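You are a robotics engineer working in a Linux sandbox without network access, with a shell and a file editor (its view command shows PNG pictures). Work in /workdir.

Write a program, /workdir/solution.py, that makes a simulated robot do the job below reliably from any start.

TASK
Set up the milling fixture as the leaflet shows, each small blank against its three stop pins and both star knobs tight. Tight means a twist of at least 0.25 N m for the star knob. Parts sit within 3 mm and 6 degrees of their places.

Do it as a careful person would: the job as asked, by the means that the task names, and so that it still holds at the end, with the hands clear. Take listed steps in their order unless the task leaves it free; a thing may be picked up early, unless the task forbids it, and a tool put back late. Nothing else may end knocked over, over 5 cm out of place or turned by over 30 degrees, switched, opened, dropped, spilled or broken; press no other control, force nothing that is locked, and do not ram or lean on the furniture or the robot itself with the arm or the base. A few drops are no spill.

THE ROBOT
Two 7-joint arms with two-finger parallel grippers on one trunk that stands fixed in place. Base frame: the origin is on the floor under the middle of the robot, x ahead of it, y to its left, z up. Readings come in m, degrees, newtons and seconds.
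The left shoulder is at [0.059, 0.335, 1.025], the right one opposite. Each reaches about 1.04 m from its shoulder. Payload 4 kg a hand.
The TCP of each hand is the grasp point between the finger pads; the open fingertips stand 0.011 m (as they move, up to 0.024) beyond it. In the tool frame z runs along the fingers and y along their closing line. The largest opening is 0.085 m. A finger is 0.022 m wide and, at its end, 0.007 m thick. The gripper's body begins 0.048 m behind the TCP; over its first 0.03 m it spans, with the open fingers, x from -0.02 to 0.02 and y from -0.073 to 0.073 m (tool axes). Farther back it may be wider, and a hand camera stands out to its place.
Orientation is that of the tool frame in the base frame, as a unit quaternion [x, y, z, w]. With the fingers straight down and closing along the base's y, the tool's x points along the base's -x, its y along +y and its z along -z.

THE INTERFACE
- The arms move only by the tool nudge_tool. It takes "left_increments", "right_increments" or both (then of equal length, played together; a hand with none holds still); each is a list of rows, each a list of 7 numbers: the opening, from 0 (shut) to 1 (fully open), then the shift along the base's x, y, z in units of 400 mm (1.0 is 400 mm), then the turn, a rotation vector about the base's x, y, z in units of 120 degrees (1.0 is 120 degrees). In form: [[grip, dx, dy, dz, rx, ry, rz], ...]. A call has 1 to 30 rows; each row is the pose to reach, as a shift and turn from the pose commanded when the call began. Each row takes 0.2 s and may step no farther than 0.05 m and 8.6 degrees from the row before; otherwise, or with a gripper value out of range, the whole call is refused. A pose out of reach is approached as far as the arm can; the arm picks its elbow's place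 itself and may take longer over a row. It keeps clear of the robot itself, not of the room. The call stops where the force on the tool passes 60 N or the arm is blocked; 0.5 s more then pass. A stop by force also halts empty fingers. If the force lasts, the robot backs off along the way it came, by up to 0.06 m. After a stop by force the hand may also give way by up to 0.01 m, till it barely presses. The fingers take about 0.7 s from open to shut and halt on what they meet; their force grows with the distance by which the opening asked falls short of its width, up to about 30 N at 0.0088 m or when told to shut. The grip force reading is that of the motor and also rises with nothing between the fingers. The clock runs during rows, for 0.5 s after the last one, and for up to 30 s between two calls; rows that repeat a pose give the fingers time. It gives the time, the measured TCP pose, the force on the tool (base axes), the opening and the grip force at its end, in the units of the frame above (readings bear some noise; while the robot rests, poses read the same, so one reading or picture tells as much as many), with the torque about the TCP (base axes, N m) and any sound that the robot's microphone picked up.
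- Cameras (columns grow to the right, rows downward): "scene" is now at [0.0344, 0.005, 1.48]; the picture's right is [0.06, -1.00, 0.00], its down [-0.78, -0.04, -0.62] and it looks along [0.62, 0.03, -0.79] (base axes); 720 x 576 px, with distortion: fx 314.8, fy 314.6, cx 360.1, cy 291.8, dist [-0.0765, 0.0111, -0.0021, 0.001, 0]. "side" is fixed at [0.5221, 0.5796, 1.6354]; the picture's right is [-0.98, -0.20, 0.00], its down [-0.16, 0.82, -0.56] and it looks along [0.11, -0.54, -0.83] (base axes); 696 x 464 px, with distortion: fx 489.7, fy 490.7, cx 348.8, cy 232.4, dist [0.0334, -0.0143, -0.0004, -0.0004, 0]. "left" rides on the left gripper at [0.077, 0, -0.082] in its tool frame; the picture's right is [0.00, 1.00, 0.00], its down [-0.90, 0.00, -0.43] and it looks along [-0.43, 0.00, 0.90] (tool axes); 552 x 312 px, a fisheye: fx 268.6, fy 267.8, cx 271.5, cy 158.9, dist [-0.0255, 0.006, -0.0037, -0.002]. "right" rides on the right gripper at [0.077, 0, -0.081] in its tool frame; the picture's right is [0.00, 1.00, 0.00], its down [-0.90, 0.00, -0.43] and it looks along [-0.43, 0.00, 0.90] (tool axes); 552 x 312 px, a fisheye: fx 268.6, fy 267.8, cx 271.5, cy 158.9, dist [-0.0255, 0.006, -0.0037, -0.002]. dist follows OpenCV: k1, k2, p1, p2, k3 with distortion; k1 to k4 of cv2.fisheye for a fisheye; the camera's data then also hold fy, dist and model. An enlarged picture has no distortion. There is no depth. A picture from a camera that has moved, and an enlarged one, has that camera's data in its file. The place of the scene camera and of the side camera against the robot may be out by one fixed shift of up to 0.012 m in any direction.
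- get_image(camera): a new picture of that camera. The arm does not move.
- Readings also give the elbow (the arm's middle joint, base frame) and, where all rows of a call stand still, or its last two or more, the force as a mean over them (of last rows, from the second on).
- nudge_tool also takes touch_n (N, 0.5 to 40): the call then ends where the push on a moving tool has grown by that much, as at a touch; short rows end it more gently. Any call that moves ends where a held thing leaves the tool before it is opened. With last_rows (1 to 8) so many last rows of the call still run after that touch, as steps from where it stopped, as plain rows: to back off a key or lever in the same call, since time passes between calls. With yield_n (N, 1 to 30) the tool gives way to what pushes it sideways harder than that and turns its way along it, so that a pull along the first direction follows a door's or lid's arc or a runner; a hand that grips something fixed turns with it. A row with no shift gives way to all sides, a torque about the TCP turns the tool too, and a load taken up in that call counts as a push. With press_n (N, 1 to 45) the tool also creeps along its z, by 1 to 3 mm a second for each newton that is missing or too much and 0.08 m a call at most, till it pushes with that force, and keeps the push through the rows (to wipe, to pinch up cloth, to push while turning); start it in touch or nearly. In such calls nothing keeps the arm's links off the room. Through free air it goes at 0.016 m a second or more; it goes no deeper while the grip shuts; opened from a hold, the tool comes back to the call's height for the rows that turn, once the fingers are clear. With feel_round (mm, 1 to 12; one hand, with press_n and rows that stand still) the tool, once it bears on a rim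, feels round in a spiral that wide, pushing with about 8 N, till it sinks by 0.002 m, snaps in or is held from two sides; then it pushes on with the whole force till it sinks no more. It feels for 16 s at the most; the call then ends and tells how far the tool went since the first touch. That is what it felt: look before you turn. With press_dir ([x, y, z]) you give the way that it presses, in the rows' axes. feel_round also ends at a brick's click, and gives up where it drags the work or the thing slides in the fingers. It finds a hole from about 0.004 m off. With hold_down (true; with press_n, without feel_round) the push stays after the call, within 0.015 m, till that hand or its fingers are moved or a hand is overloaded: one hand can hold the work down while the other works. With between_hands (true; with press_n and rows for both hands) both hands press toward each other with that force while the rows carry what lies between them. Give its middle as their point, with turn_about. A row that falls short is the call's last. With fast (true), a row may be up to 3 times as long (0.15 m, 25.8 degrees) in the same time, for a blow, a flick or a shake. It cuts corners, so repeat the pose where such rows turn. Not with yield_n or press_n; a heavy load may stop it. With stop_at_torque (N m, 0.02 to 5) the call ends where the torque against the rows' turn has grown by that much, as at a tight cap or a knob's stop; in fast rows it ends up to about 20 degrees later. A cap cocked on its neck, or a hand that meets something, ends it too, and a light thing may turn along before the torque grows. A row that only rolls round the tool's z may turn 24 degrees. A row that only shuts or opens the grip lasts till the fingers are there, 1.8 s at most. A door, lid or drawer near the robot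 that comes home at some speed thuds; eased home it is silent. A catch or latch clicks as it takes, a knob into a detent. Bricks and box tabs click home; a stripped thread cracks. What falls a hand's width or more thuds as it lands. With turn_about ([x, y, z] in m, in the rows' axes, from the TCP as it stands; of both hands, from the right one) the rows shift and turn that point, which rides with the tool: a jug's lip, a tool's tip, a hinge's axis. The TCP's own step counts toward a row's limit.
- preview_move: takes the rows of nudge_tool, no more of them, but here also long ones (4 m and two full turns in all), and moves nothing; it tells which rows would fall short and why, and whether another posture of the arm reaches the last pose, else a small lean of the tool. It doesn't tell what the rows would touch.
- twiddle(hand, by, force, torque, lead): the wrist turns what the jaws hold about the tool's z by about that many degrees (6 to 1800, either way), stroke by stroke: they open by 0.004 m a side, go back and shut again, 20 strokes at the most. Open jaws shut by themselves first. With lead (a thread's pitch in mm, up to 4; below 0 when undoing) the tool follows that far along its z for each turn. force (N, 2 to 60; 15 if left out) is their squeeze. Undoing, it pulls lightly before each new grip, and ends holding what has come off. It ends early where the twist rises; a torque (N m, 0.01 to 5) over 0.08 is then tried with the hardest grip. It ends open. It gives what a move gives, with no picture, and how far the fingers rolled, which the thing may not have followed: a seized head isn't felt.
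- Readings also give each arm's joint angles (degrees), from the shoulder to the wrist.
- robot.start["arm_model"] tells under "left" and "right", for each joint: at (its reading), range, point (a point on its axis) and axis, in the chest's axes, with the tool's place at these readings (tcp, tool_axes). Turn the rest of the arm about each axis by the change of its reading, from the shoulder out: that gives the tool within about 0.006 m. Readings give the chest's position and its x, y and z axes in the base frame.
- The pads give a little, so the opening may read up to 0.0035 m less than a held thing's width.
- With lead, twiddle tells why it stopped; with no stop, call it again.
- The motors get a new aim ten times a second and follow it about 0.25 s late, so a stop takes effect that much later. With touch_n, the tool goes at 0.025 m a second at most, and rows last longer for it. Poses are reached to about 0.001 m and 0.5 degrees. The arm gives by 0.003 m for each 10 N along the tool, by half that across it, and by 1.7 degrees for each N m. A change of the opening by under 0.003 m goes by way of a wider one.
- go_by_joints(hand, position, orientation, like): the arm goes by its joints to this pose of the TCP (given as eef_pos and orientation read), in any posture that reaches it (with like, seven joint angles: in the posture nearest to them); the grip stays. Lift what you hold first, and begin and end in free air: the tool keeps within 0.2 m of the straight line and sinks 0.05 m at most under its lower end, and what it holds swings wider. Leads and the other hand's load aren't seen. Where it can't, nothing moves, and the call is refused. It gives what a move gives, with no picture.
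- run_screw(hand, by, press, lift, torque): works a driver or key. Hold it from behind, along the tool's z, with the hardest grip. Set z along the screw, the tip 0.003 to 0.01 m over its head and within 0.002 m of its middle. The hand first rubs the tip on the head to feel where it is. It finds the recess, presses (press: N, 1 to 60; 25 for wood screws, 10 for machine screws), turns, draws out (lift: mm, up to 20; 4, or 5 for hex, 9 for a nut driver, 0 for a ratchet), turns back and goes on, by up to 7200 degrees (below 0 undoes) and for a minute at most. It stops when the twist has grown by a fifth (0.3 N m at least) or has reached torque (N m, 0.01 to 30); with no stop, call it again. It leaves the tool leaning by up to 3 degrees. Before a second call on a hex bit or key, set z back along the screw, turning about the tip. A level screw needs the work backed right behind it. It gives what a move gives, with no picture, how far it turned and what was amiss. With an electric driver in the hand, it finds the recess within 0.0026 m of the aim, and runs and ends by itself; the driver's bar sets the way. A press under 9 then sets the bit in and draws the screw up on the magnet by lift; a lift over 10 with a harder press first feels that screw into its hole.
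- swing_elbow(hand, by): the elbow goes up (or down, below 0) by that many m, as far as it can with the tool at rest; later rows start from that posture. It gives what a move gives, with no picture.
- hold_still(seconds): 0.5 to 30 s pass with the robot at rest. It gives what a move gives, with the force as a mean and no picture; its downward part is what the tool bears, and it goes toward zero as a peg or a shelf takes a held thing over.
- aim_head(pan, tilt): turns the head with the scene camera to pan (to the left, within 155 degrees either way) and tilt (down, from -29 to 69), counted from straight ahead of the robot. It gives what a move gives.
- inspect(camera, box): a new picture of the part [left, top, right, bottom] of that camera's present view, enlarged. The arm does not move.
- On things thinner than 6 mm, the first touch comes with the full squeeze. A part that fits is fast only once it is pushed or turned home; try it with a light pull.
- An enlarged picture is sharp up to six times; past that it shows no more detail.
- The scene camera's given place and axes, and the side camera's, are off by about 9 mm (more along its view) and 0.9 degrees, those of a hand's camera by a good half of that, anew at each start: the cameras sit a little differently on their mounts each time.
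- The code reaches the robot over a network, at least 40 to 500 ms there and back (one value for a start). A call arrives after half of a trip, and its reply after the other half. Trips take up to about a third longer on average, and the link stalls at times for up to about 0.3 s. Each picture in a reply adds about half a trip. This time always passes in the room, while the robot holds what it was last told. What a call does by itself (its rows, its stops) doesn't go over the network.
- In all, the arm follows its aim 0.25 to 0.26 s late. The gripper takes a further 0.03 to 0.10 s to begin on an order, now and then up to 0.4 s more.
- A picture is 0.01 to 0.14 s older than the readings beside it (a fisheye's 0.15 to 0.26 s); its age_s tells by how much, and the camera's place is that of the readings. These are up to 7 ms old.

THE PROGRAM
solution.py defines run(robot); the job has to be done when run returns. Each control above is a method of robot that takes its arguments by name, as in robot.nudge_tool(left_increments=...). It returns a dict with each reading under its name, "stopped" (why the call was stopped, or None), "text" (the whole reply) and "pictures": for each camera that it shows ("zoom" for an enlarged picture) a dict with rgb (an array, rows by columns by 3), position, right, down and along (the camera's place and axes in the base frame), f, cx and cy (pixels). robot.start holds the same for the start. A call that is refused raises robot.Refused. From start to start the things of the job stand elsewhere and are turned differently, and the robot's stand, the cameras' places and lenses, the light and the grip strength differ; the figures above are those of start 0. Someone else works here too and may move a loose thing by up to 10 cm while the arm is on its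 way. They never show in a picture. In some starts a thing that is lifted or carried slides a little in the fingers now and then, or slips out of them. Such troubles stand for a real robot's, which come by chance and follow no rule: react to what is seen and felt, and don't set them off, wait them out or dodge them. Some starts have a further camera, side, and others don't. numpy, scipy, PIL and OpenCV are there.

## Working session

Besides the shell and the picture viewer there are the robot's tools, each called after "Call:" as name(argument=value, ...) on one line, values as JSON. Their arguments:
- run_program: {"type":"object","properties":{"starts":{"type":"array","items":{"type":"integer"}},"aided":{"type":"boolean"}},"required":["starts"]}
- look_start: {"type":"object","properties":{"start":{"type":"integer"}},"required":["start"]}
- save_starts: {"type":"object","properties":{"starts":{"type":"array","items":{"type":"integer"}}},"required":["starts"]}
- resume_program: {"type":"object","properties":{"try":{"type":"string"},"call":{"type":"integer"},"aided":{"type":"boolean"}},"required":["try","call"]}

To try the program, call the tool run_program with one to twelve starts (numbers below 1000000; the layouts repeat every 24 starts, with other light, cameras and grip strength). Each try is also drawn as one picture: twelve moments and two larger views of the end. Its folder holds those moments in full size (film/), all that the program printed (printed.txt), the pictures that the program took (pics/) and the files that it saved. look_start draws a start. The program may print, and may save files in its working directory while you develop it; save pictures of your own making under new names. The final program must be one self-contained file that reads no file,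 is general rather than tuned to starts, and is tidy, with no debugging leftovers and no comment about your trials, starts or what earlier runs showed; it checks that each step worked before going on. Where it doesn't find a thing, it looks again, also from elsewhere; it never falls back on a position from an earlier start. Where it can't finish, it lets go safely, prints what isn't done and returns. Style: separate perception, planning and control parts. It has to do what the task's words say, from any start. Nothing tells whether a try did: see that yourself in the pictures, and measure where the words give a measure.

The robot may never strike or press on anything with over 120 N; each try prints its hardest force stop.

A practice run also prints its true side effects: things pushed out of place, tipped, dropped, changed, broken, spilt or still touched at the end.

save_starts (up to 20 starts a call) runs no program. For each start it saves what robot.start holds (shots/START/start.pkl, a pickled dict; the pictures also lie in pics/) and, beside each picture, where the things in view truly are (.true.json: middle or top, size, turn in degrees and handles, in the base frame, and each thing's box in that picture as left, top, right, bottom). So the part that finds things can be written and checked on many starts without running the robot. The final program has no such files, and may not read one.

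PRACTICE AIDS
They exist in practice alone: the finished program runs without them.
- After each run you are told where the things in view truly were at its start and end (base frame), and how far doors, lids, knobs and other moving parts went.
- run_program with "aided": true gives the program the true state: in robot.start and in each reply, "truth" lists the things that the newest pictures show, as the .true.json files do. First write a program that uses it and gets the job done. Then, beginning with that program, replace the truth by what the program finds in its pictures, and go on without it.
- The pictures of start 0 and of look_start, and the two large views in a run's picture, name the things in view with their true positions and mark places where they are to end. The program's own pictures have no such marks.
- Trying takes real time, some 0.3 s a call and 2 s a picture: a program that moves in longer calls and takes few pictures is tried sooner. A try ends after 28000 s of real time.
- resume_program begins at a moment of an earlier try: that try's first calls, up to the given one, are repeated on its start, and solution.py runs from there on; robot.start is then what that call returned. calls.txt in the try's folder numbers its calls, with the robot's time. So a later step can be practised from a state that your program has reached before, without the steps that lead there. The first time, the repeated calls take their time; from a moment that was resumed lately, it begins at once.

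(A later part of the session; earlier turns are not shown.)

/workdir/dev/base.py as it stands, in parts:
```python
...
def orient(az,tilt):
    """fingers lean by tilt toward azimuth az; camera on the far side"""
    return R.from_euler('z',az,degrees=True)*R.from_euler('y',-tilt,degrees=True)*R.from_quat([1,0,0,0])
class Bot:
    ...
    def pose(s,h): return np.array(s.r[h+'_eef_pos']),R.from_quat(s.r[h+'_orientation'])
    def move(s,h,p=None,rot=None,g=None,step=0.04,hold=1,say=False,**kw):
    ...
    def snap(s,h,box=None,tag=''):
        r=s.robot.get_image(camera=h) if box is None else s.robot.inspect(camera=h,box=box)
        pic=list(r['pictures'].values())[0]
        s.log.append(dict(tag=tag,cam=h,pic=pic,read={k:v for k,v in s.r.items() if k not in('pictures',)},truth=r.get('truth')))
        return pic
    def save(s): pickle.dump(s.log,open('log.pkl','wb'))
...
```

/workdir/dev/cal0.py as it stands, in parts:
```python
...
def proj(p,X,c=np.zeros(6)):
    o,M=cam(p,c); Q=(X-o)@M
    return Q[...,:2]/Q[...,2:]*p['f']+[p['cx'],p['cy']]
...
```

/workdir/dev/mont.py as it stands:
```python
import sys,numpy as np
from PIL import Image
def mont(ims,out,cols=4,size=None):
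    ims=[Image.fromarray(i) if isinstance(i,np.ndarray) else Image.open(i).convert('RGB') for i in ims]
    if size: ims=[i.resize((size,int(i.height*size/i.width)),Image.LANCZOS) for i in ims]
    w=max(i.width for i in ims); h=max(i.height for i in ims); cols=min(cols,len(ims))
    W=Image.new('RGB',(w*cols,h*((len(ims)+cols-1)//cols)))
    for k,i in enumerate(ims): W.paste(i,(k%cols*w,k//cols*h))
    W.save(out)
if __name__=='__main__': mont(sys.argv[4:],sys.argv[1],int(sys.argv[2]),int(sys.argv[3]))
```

Call:
run_program(starts=[0], aided=true)

```text
start 0: the program ran to its end; ended at 117 s after 108 calls; force stops 0; side effects: none; picture: runs/005_start0/film.png
truly, at the start (base frame, m): rest button middle [0.57, 0.342, 0.759], turned -76.0 degrees; rest button middle [0.581, 0.297, 0.759], turned -76.0 degrees; rest button middle [0.592, 0.253, 0.759], turned -76.0 degrees; rest button middle [0.614, 0.353, 0.759], turned -76.0 degrees; rest button middle [0.625, 0.308, 0.759], turned -76.0 degrees; rest button middle [0.636, 0.264, 0.759], turned -76.0 degrees; stop pin middle [0.548, -0.147, 0.767], turned -81.0 degrees; stop pin middle [0.555, -0.193, 0.767], turned -81.0 degrees; stop pin middle [0.563, -0.238, 0.767], turned -81.0 degrees; stop pin middle [0.594, -0.14, 0.767], turned -81.0 degrees; stop pin middle [0.601, -0.185, 0.767], turned -81.0 degrees; stop pin middle [0.608, -0.231, 0.767], turned -81.0 degrees; small blank middle [0.802, 0.229, 0.75], turned -87.0 degrees; bridge clamp middle [0.843, 0.314, 0.747], turned 28.0 degrees; thick washer middle [0.569, 0.07, 0.754], turned -105.0 degrees; small blank middle [0.742, -0.128, 0.75], turned -92.0 degrees
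truly, at the end (base frame, m): rest button middle [0.57, 0.342, 0.759], turned -76.0 degrees; rest button middle [0.581, 0.297, 0.759], turned -76.0 degrees; rest button middle [0.592, 0.252, 0.759], turned -76.0 degrees; rest button middle [0.614, 0.353, 0.759], turned -76.0 degrees; rest button middle [0.755, 0.0, 0.765], turned -82.0 degrees; rest button middle [0.636, 0.263, 0.759], turned -76.0 degrees; stop pin middle [0.548, -0.147, 0.767], turned -81.0 degrees; stop pin middle [0.555, -0.193, 0.767], turned -81.0 degrees; stop pin middle [0.563, -0.238, 0.767], turned -81.0 degrees; stop pin middle [0.594, -0.14, 0.767], turned -81.0 degrees; stop pin middle [0.781, 0.084, 0.773], turned -60.0 degrees; stop pin middle [0.608, -0.231, 0.767], turned -81.0 degrees; small blank middle [0.802, 0.229, 0.75], turned -87.0 degrees; bridge clamp middle [0.843, 0.314, 0.747], turned 28.0 degrees; thick washer middle [0.569, 0.07, 0.754], turned -105.0 degrees; small blank middle [0.742, -0.128, 0.75], turned -92.0 degrees
6.8, 58.8, -13.8] F [0.14, 0.81, -0.77] w 0.0116 29.5 None []
right t 107.2 p [0.7749 0.0814 0.8023] err [0.2 0.  0.2] None q [31.1, 73.4, -1.6, 26.8, 6.8, 58.7, -13.8] F [-0.28, 0.41, -0.02] w 0.0116 29.5 None []
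right t 108.6 p [0.7745 0.0815 0.8004] err [-0.4  0.1  0.1] None q [31.1, 73.5, -1.6, 27.0, 6.8, 58.4, -13.9] F [-0.22, 0.13, -0.17] w 0.0116 30.0 None []
right t 110.0 p [0.7744 0.0813 0.8   ] err [-0.1 -0.2  1.6] None q [31.0, 73.3, -1.7, 27.6, 6.8, 57.9, -13.8] F [-0.92, 0.85, 1.97] w 0.0116 29.5 None []
right t 111.5 p [0.7747 0.081  0.7987] err [ 0.3 -0.3 -1.3] None q [31.1, 73.3, -1.6, 27.8, 6.8, 57.7, -14.2] F [0.03, 0.29, 0.25] w 0.0258 0.0 None []
right t 113.7 p [0.7749 0.0805 0.8787] err [ 0.2 -0.5  0. ] None q [31.1, 70.6, -1.7, 19.2, 6.3, 68.9, -13.0] F [-0.16, -0.08, -0.01] w 0.0258 0.1 None []
right t 117.3 p [ 0.5496 -0.3602  0.9994] err [-0.4 -0.2 -0.6] [ 0.21 -0.04  0.15] q [-5.8, 14.4, -1.1, 102.5, -2.4, 43.2, 6.3] F [-0.8, 0.3, -0.8] w 0.0258 0.0 None []
```

```bash
cd /workdir; sed -n '/---/,$p' runs/005_start0/printed.txt | sed 's/ q \[[^]]*\]//; s/None \[\]//' | cut -c1-190; python3 - <<'E'
import sys; sys.path.insert(0,'dev')
from cal0 import *
from mont import mont
X,C=pickle.load(open('/tmp/cal0.pkl','rb'))
L=pickle.load(open('runs/005_start0/log.pkl','rb'))
a=np.linspace(0,2*np.pi,48,endpoint=False); D=np.c_[np.cos(a),np.sin(a),0*a]
for v in L:
    if v['tag']!='step': continue
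    p=v['pic']; im=p['rgb'].astype('f4'); yel=(im[...,0]+im[...,1])/2-im[...,2]; g=im.mean(2); c=C['left']; o=[]
    for k,x in enumerate(X):
        for j in range(3):
            r=np.arange(0.006 if k<6 else 0.0075,0.013,0.0001)
            q=proj(p,x+r[None,:,None]*D[:,None],c)
            s=map_coordinates(yel if k<6 else -g,[q[...,1],q[...,0]],order=1)
            d=-(s[:,6:]-s[:,:-6]); e=r[3:-3][d.argmax(1)]
            f=least_squares(lambda t:(D[:,:2]@t[:2]+t[2]-e*1000),[0,0,9],loss='cauchy',f_scale=0.3).x
            x=x+[f[0]/1000,f[1]/1000,0]
        o.append(x)
    off=(X-np.array(o)).mean(0)
    print('true',(p['position']+off)[:2]*1000,'cam',p['position']*1000,'tcp',np.array(v['read']['left_eef_pos'])*1000,p['along'][:2]*1000)
mont([l['pic']['rgb'] for l in L if l['tag']!='step'],'/tmp/m0.png',5,360)
E
```

```text
--- left
left t 44.4 p [0.6194 0.3078 0.906 ] err [ 0.6  0.1 -0.7] [-0.16 -0.15  0.2 ] F [0.2, 0.2, -0.2] w 0.0338 0.1 
left t 45.8 p [0.6182 0.3082 0.827 ] err [-0.6  0.5  0.3] [-0.05  0.21 -0.36] F [0.11, -0.01, -0.53] w 0.0338 0.0 
left t 47.9 p [0.6181 0.3069 0.7853] err [-0.7 -0.8  0.6] [-0.13  0.21  0.09] F [0.15, -0.38, -0.13] w 0.0338 0.1 
left t 49.5 p [0.6181 0.3071 0.7855] err [0.  0.2 0.2] None F [0.0, 0.25, -0.21] w 0.0157 29.6 
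left t 51.3 p [0.6185 0.3072 0.7911] err [ 0.4  0.1 -0.4] None F [0.31, -0.13, -0.25] w 0.0157 29.6 
left t 53.6 p [0.6189 0.3075 0.8158] err [ 0.4  0.3 -0.3] None F [0.03, -0.05, -0.26] w 0.0157 30.1 
left t 54.9 p [0.6181 0.3087 0.8872] err [-0.7  1.   0.5] [-0.02  0.21  0.11] F [-0.6, -0.7, -1.5] w 0.0157 29.9 
left t 57.7 p [ 0.7481 -0.      0.886 ] err [-0.3 -0.5 -0.7] [-0.03  0.01 -0.06] F [-0.13, -0.59, -0.32] w 0.0157 29.7 
left t 60.1 p [ 7.493e-01 -2.000e-04  8.090e-01] err [ 0.9 -0.7  1.3] [-0.03  0.01 -0.06] F [0.19, 0.11, -0.42] w 0.0157 29.8 
left t 61.3 p [7.482e-01 6.000e-04 8.050e-01] err [-0.2  0.1 -0.7] [-0.03  0.01 -0.06] F [-0.17, 0.17, -0.44] w 0.0157 30.1 
left t 62.9 p [ 7.484e-01 -2.000e-04  8.034e-01] err [ 0.2 -0.8  0.4] None F [0.16, -0.09, -0.03] w 0.0157 30.0 
left t 64.5 p [ 7.483e-01 -3.000e-04  8.012e-01] err [-0.1 -0.1 -0.2] None F [-0.02, -0.1, -0.23] w 0.0157 29.7 
left t 65.9 p [0.748  0.0008 0.8   ] err [-0.3  1.1  0.8] None F [-0.53, -0.05, 1.37] w 0.0157 29.7 
left t 67.3 p [7.481e-01 6.000e-04 7.998e-01] err [ 0.1 -0.2  1.8] None F [-1.86, -0.25, 3.82] w 0.0157 29.8 
left t 68.7 p [7.482e-01 5.000e-04 7.996e-01] err [ 0.1 -0.1  1.8] None F [-2.94, 0.46, 5.91] w 0.0157 30.6 
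left t 70.1 p [7.482e-01 5.000e-04 7.995e-01] err [0.  0.  1.9] None F [-3.92, 1.14, 7.2] w 0.0157 29.4 
left t 71.5 p [7.485e-01 3.000e-04 7.995e-01] err [ 0.3 -0.2  2. ] None F [-4.76, 1.53, 9.32] w 0.0157 30.2 
left t 72.9 p [7.485e-01 2.000e-04 7.992e-01] err [ 0.  -0.1  1.7] None F [-5.58, 2.08, 11.69] w 0.0157 29.8 
left t 74.8 p [ 0.7476 -0.0031  0.7995] err [-0.9 -3.3  0.3] None F [-1.49, -2.32, 1.31] w 0.0247 0.1 
left t 77.0 p [7.484e-01 1.000e-04 8.693e-01] err [  0.8   3.2 -10.2] None F [0.1, 0.24, 0.23] w 0.0256 0.0 
left t 80.2 p [0.5498 0.36   0.9999] err [-0.2  0.  -0.1] [ 0.07 -0.28  0.25] F [0.0, 0.5, -0.1] w 0.0256 0.1 
--- right
right t 82.0 p [ 0.5942 -0.1855  0.9055] err [ 0.1  0.3 -1.2] [ 0.02  0.21 -0.11] F [0.5, -0.1, -0.3] w 0.0339 0.1 
right t 83.3 p [ 0.5947 -0.1867  0.8283] err [ 0.6 -0.9  1.6] [ 0.04 -0.01 -0.22] F [0.36, 0.16, -0.61] w 0.0345 0.0 
right t 85.3 p [ 0.5937 -0.1855  0.793 ] err [-0.4  0.3 -0.7] [ 0.05 -0.01  0.36] F [0.21, 0.31, -0.1] w 0.0345 0.1 
right t 87.0 p [ 0.5937 -0.1855  0.7928] err [ 0.   0.  -0.2] None F [0.02, -0.23, -0.09] w 0.0121 30.0 
right t 88.7 p [ 0.5937 -0.1851  0.7995] err [0.  0.4 0.7] None F [-0.09, -0.19, -0.31] w 0.0121 29.8 
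right t 91.0 p [ 0.5939 -0.1854  0.8243] err [ 0.2 -0.3 -0.2] None F [0.03, -0.22, -0.54] w 0.0121 29.8 
right t 92.3 p [ 0.5937 -0.1855  0.887 ] err [-0.4  0.3  0.3] [ 0.04 -0.26 -0.23] F [0.7, -0.8, -1.4] w 0.0116 29.7 
right t 95.3 p [0.7743 0.0804 0.8865] err [-0.4 -0.5 -0.2] [-0.15  0.2  -0.07] F [0.22, 0.21, -0.67] w 0.0116 29.9 
right t 97.5 p [0.7748 0.0813 0.8167] err [0.1 0.4 0. ] [-0.07 -0.27  0.51] F [-0.02, -0.09, -0.58] w 0.0116 30.2 
right t 98.7 p [0.7751 0.081  0.8145] err [ 0.4  0.1 -0.2] [-0.15  0.2  -0.07] F [0.06, 0.04, 0.0] w 0.0116 30.1 
right t 100.3 p [0.775  0.0812 0.8125] err [-0.1  0.2  0. ] None F [-0.24, -0.09, -0.43] w 0.0116 29.8 
right t 101.7 p [0.7741 0.0813 0.8106] err [-0.9  0.1  0.1] None F [-0.15, -0.05, -0.61] w 0.0116 30.0 
right t 103.1 p [0.7749 0.0815 0.8082] err [ 0.8  0.2 -0.4] None F [-0.24, 0.29, -0.5] w 0.0116 29.4 
right t 104.5 p [0.7746 0.0811 0.8063] err [-0.3 -0.4  0.1] None F [-0.89, 1.61, 0.49] w 0.0116 29.6 
right t 105.9 p [0.7747 0.0814 0.8041] err [ 0.1  0.3 -0.2] None F [0.14, 0.81, -0.77] w 0.0116 29.5 
right t 107.2 p [0.7749 0.0814 0.8023] err [0.2 0.  0.2] None F [-0.28, 0.41, -0.02] w 0.0116 29.5 
right t 108.6 p [0.7745 0.0815 0.8004] err [-0.4  0.1  0.1] None F [-0.22, 0.13, -0.17] w 0.0116 30.0 
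right t 110.0 p [0.7744 0.0813 0.8   ] err [-0.1 -0.2  1.6] None F [-0.92, 0.85, 1.97] w 0.0116 29.5 
right t 111.5 p [0.7747 0.081  0.7987] err [ 0.3 -0.3 -1.3] None F [0.03, 0.29, 0.25] w 0.0258 0.0 
right t 113.7 p [0.7749 0.0805 0.8787] err [ 0.2 -0.5  0. ] None F [-0.16, -0.08, -0.01] w 0.0258 0.1 
right t 117.3 p [ 0.5496 -0.3602  0.9994] err [-0.4 -0.2 -0.6] [ 0.21 -0.04  0.15] F [-0.8, 0.3, -0.8] w 0.0258 0.0 
                                                                                                                                                                                              
true [730.78  38.52] cam [730.6  38.6 967.8] tcp [695.6  39.6 860.3] [-6.  2.]
true [730.72  38.62] cam [730.6  38.8 966.7] tcp [695.7  39.7 859.5] [-5.7  2.1]
true [731.78  38.69] cam [731.6  38.6 966.8] tcp [696.6  40.  859.4] [-6.2  2. ]
true [731.69  39.78] cam [731.6  39.8 967.1] tcp [696.7  40.7 859.4] [-6.   1.6]
true [731.69  39.75] cam [731.6  39.7 966.9] tcp [696.7  40.7 859.3] [-6.1  1.8]
true [731.69  39.75] cam [731.6  39.8 967. ] tcp [696.7  40.7 859.3] [-6.   1.8]
true [732.66  39.82] cam [732.5  39.9 966.8] tcp [697.5  41.  859.3] [-6.  2.]
true [732.64  39.77] cam [732.5  39.9 966.9] tcp [697.6  40.9 859.4] [-5.9  1.9]
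true [732.58  40.82] cam [732.5  40.5 967. ] tcp [697.4  41.8 859.6] [-5.8  1.8]
true [732.57  40.83] cam [732.5  40.5 966.8] tcp [697.4  41.8 859.5] [-5.9  1.9]
true [733.52  40.88] cam [733.4  40.8 966.5] tcp [698.3  41.9 859. ] [-6.   1.9]
true [733.53  40.88] cam [733.4  40.8 966.6] tcp [698.4  41.9 859.1] [-5.8  1.8]
true [733.51  40.86] cam [733.4  40.8 966.6] tcp [698.4  41.9 859.1] [-5.8  1.9]
true [733.11  39.96] cam [733.   40.1 966.5] tcp [698.   41.1 859. ] [-6.2  2.3]
true [733.12  39.99] cam [733.   40.1 966.6] tcp [698.   41.1 859.1] [-6.2  2.2]
true [733.1   39.97] cam [733.   40.1 966.5] tcp [698.   41.1 859.1] [-6.2  2.2]
true [732.63  39.29] cam [732.3  39.3 966. ] tcp [697.5  40.3 858.7] [-6.2  1.7]
true [732.62  39.32] cam [732.3  39.3 966.1] tcp [697.5  40.3 858.7] [-6.1  1.6]
true [732.62  39.32] cam [732.3  39.3 966.1] tcp [697.5  40.3 858.7] [-6.1  1.6]
true [731.75  38.22] cam [731.4  38.  966.4] tcp [696.5  39.2 858.9] [-6.   1.8]
true [731.63  38.25] cam [731.5  38.  966.3] tcp [696.5  39.2 858.7] [-5.9  1.8]
```

View /tmp/m0.png

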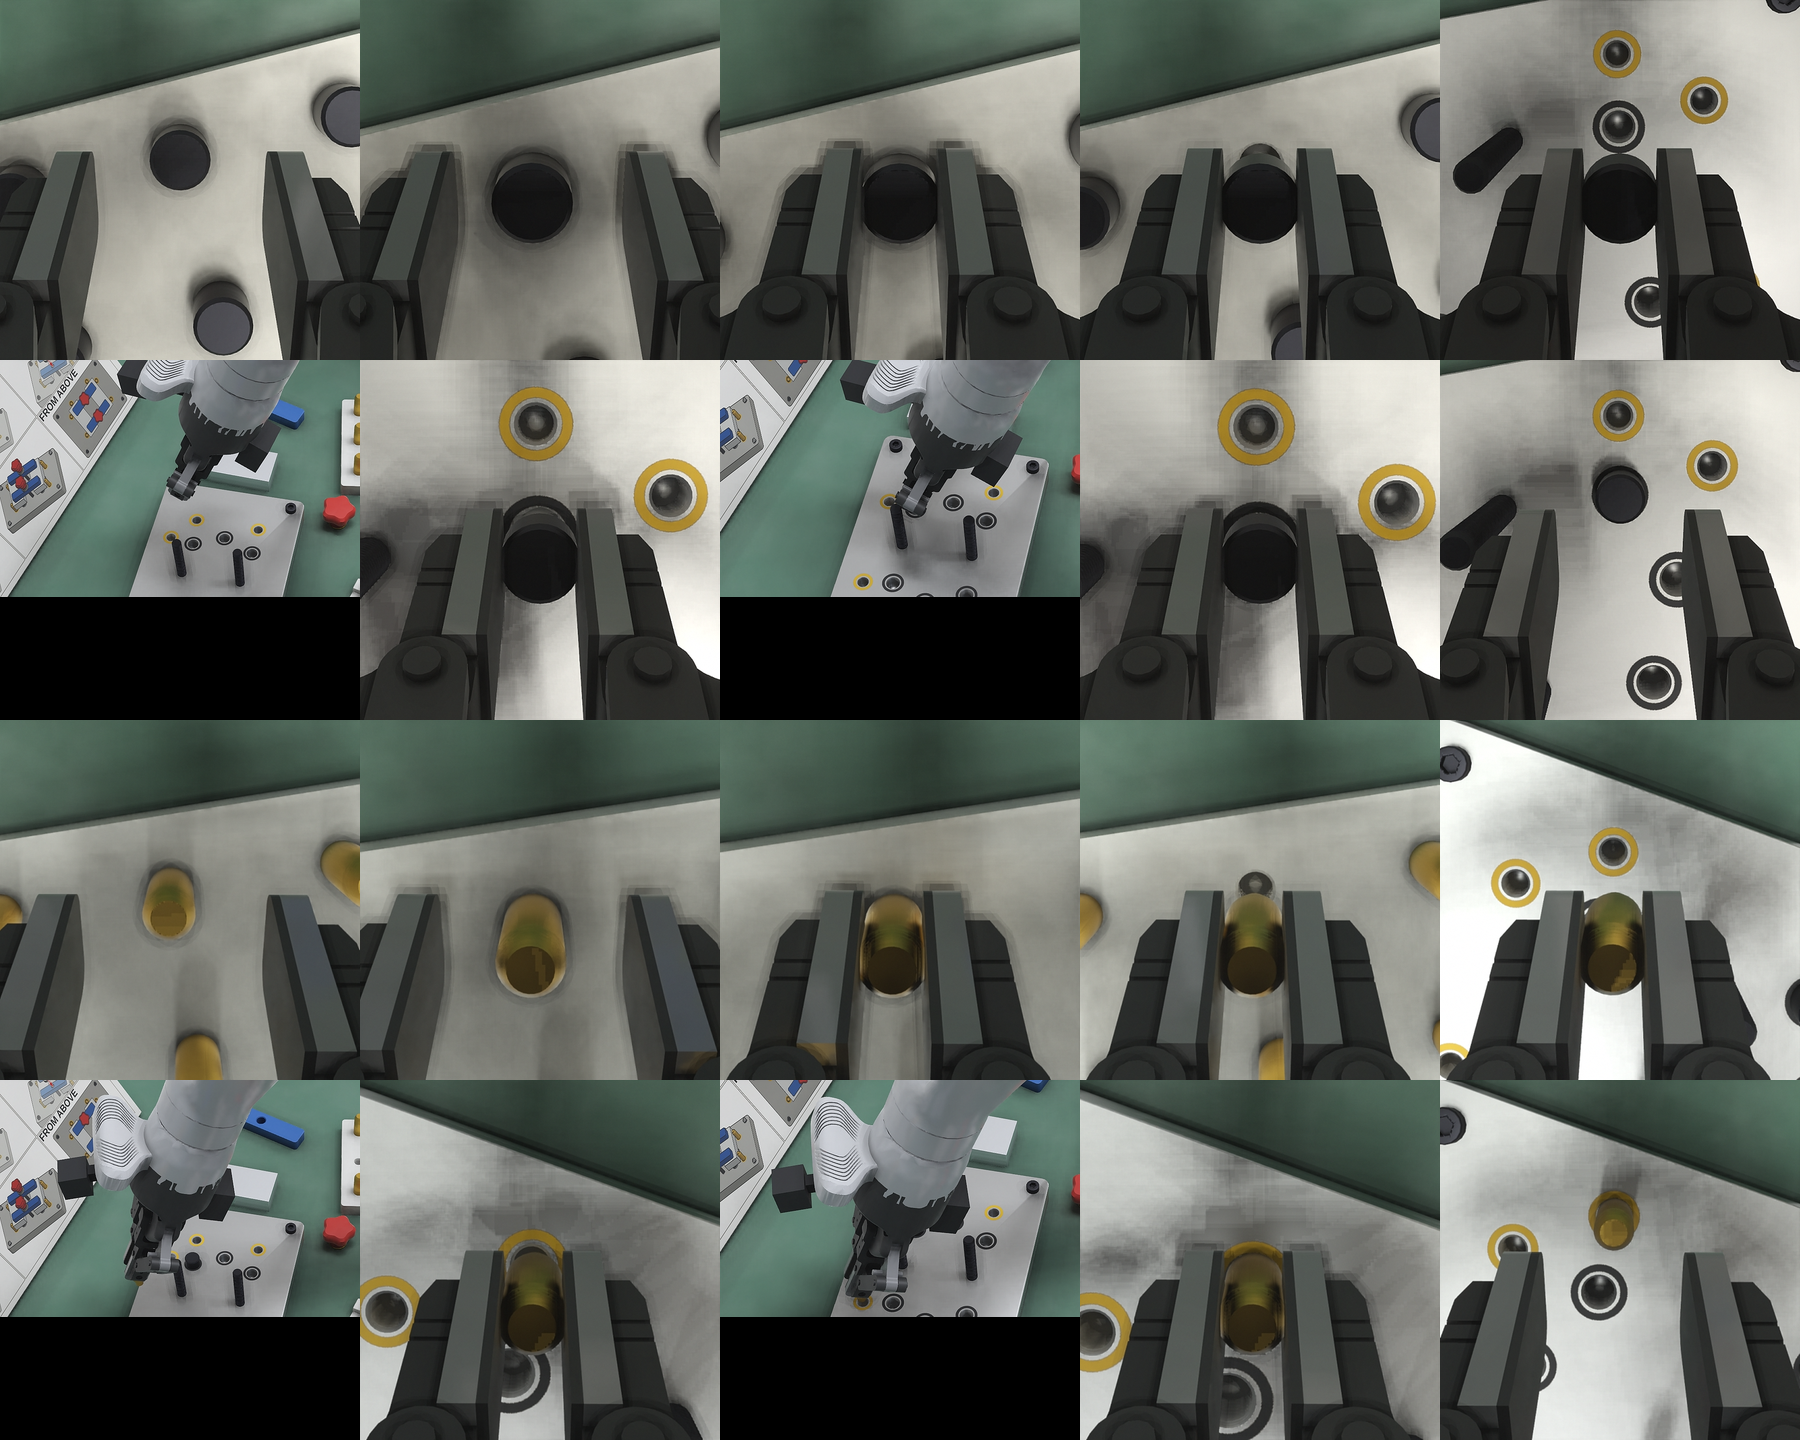

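```bash
cd /workdir; cat dev/base.py > solution.py; cat >> solution.py <<'E'
def run(robot):
    b=Bot(robot); h='left'
    b.move('left',[0.48,0.34,1.0],orient(-90,0)); b.move('left',[0.55,0.36,1.0],orient(0,20))
    b.move('right',[0.48,-0.3,1.0],orient(90,0)); b.move('right',[0.5,-0.42,1.0],orient(0,20))
    def look(cam):
        p=robot.start['pictures'][cam]; P,o=b.pose(h); q=np.stack([p['right'],p['down'],p['along']])@(P+o.apply([0,0,-0.055])-p['position'])
        u=q[:2]/q[2]*p['f']+[p['cx'],p['cy']]; r=0.09/q[2]*p['f']
        b.snap(cam,[int(u[0]-r),int(u[1]-r),int(u[0]+r),int(u[1]+r)],'g')
    b.move(h,[0.45,0.1,1.05],orient(12,-35),g=0.19,hold=3); look('scene')
    b.move(h,g=0.55,hold=3); look('scene')
    b.move(h,[0.45,0.1,1.05],R.from_euler('z',12,degrees=True)*R.from_euler('y',35,degrees=True)*orient(-90,0),g=0.19,hold=3); look('scene')
    b.move(h,[0.5,0.42,1.0],orient(0,20))
    b.snap('scene',[190,130,530,350],'s')
    b.save()
    print(' '*1500)
E
```

```text
(no output)
```

Call:
run_program(starts=[0], aided=true)

```text
start 0: the program ran to its end; ended at 24 s after 12 calls; force stops 0; side effects: none; picture: runs/006_start0/film.png
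truly, at the start (base frame, m): rest button middle [0.57, 0.342, 0.759], turned -76.0 degrees; rest button middle [0.581, 0.297, 0.759], turned -76.0 degrees; rest button middle [0.592, 0.253, 0.759], turned -76.0 degrees; rest button middle [0.614, 0.353, 0.759], turned -76.0 degrees; rest button middle [0.625, 0.308, 0.759], turned -76.0 degrees; rest button middle [0.636, 0.264, 0.759], turned -76.0 degrees; stop pin middle [0.548, -0.147, 0.767], turned -81.0 degrees; stop pin middle [0.555, -0.193, 0.767], turned -81.0 degrees; stop pin middle [0.563, -0.238, 0.767], turned -81.0 degrees; stop pin middle [0.594, -0.14, 0.767], turned -81.0 degrees; stop pin middle [0.601, -0.185, 0.767], turned -81.0 degrees; stop pin middle [0.608, -0.231, 0.767], turned -81.0 degrees; small blank middle [0.802, 0.229, 0.75], turned -87.0 degrees; bridge clamp middle [0.843, 0.314, 0.747], turned 28.0 degrees; thick washer middle [0.569, 0.07, 0.754], turned -105.0 degrees; small blank middle [0.742, -0.128, 0.75], turned -92.0 degrees
truly, at the end (base frame, m): rest button middle [0.57, 0.342, 0.759], turned -76.0 degrees; rest button middle [0.581, 0.297, 0.759], turned -76.0 degrees; rest button middle [0.592, 0.253, 0.759], turned -76.0 degrees; rest button middle [0.614, 0.353, 0.759], turned -76.0 degrees; rest button middle [0.625, 0.308, 0.759], turned -76.0 degrees; rest button middle [0.636, 0.264, 0.759], turned -76.0 degrees; stop pin middle [0.548, -0.147, 0.767], turned -81.0 degrees; stop pin middle [0.555, -0.193, 0.767], turned -81.0 degrees; stop pin middle [0.563, -0.238, 0.767], turned -81.0 degrees; stop pin middle [0.594, -0.14, 0.767], turned -81.0 degrees; stop pin middle [0.601, -0.185, 0.767], turned -81.0 degrees; stop pin middle [0.608, -0.231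, 0.767], turned -81.0 degrees; small blank middle [0.802, 0.229, 0.75], turned -87.0 degrees; bridge clamp middle [0.843, 0.314, 0.747], turned 28.0 degrees; thick washer middle [0.569, 0.07, 0.754], turned -105.0 degrees; small blank middle [0.742, -0.128, 0.75], turned -92.0 degrees
 -0.4] w 0.0853 0.1 None []
right t 9.5 p [ 0.48   -0.3009  0.9998] err [ 0.  -0.9 -0.2] [ 0.08  0.24 -0.16] q [-8.8, 19.1, -17.1, 93.1, 5.8, 69.0, 80.5] F [-0.3, 0.1, 0.4] w 0.0851 0.0 None []
right t 12.7 p [ 0.5001 -0.4189  1.0003] err [0.1 1.1 0.3] [-0.13  0.08  0.09] q [-14.5, 9.4, 0.5, 108.8, -7.4, 42.7, 19.8] F [0.3, 0.0, 0.4] w 0.0851 0.0 None []
left t 15.5 p [0.45   0.0998 1.0506] err [ 0.  -0.2  0.6] [ 0.07 -0.02 -0.35] q [21.6, 42.4, 6.3, 53.5, -21.5, 115.1, -31.3] F [0.03, -0.34, 0.18] w 0.0157 0.1 None []
left t 17.2 p [0.45   0.0998 1.0506] err [0. 0. 0.] None q [21.6, 42.4, 6.3, 53.4, -21.5, 115.1, -31.3] F [0.23, 0.16, -0.17] w 0.0467 0.0 None []
left t 20.9 p [0.45   0.1001 1.0497] err [ 0.   0.1 -0.3] [0.05 0.02 0.32] q [11.7, 43.5, -17.0, 53.2, -10.4, 112.2, 49.0] F [0.08, -0.25, 0.35] w 0.0158 0.1 None []
left t 24.2 p [0.4996 0.42   0.9999] err [-0.4  0.  -0.1] [0.11 0.19 0.02] q [-11.0, 9.4, 4.9, 108.9, -8.8, 42.9, 21.1] F [-0.1, -0.3, 0.4] w 0.0158 0.0 None []
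```

```bash
cd /workdir; python3 - <<'E'
import sys; sys.path.insert(0,'dev')
from cal0 import *
from mont import mont
L=pickle.load(open('runs/006_start0/log.pkl','rb'))
O=[]
for i,v in enumerate(L[:3]):
    Rt=R.from_quat(v['read']['left_orientation']); P=np.array(v['read']['left_eef_pos'])
    zz,yy=np.meshgrid(np.arange(-150,40,1/3),np.arange(-100,100,1/3),indexing='ij')
    T=np.stack([0*yy,yy,zz] if i<2 else [yy,0*yy,zz],-1).reshape(-1,3)/1000
    q=proj(v['pic'],Rt.apply(T)+P).reshape(*zz.shape,2).astype('f4')
    im=cv2.remap(v['pic']['rgb'],q[...,0],q[...,1],cv2.INTER_CUBIC); im=(255*(im/255.)**0.6).astype('u1')
    print(Rt.inv().apply(v['pic']['position']-P),v['read']['left_gripper_width'])
    for z in range(-150,40,10):
        cv2.putText(im,str(z),(0,(z+150)*3+4),0,0.35,(255,255,0))
        for y in range(-100,100,10): cv2.circle(im,((y+100)*3,(z+150)*3),1,(255,0,0) if y%50 else (0,0,255),-1)
    O.append(im)
mont(O,'/tmp/m0.png',3)
E
```

```text
[-0.6   0.01 -0.11] 0.0157
[-0.6   0.01 -0.11] 0.0467
[ 0.    0.6  -0.11] 0.0158
```

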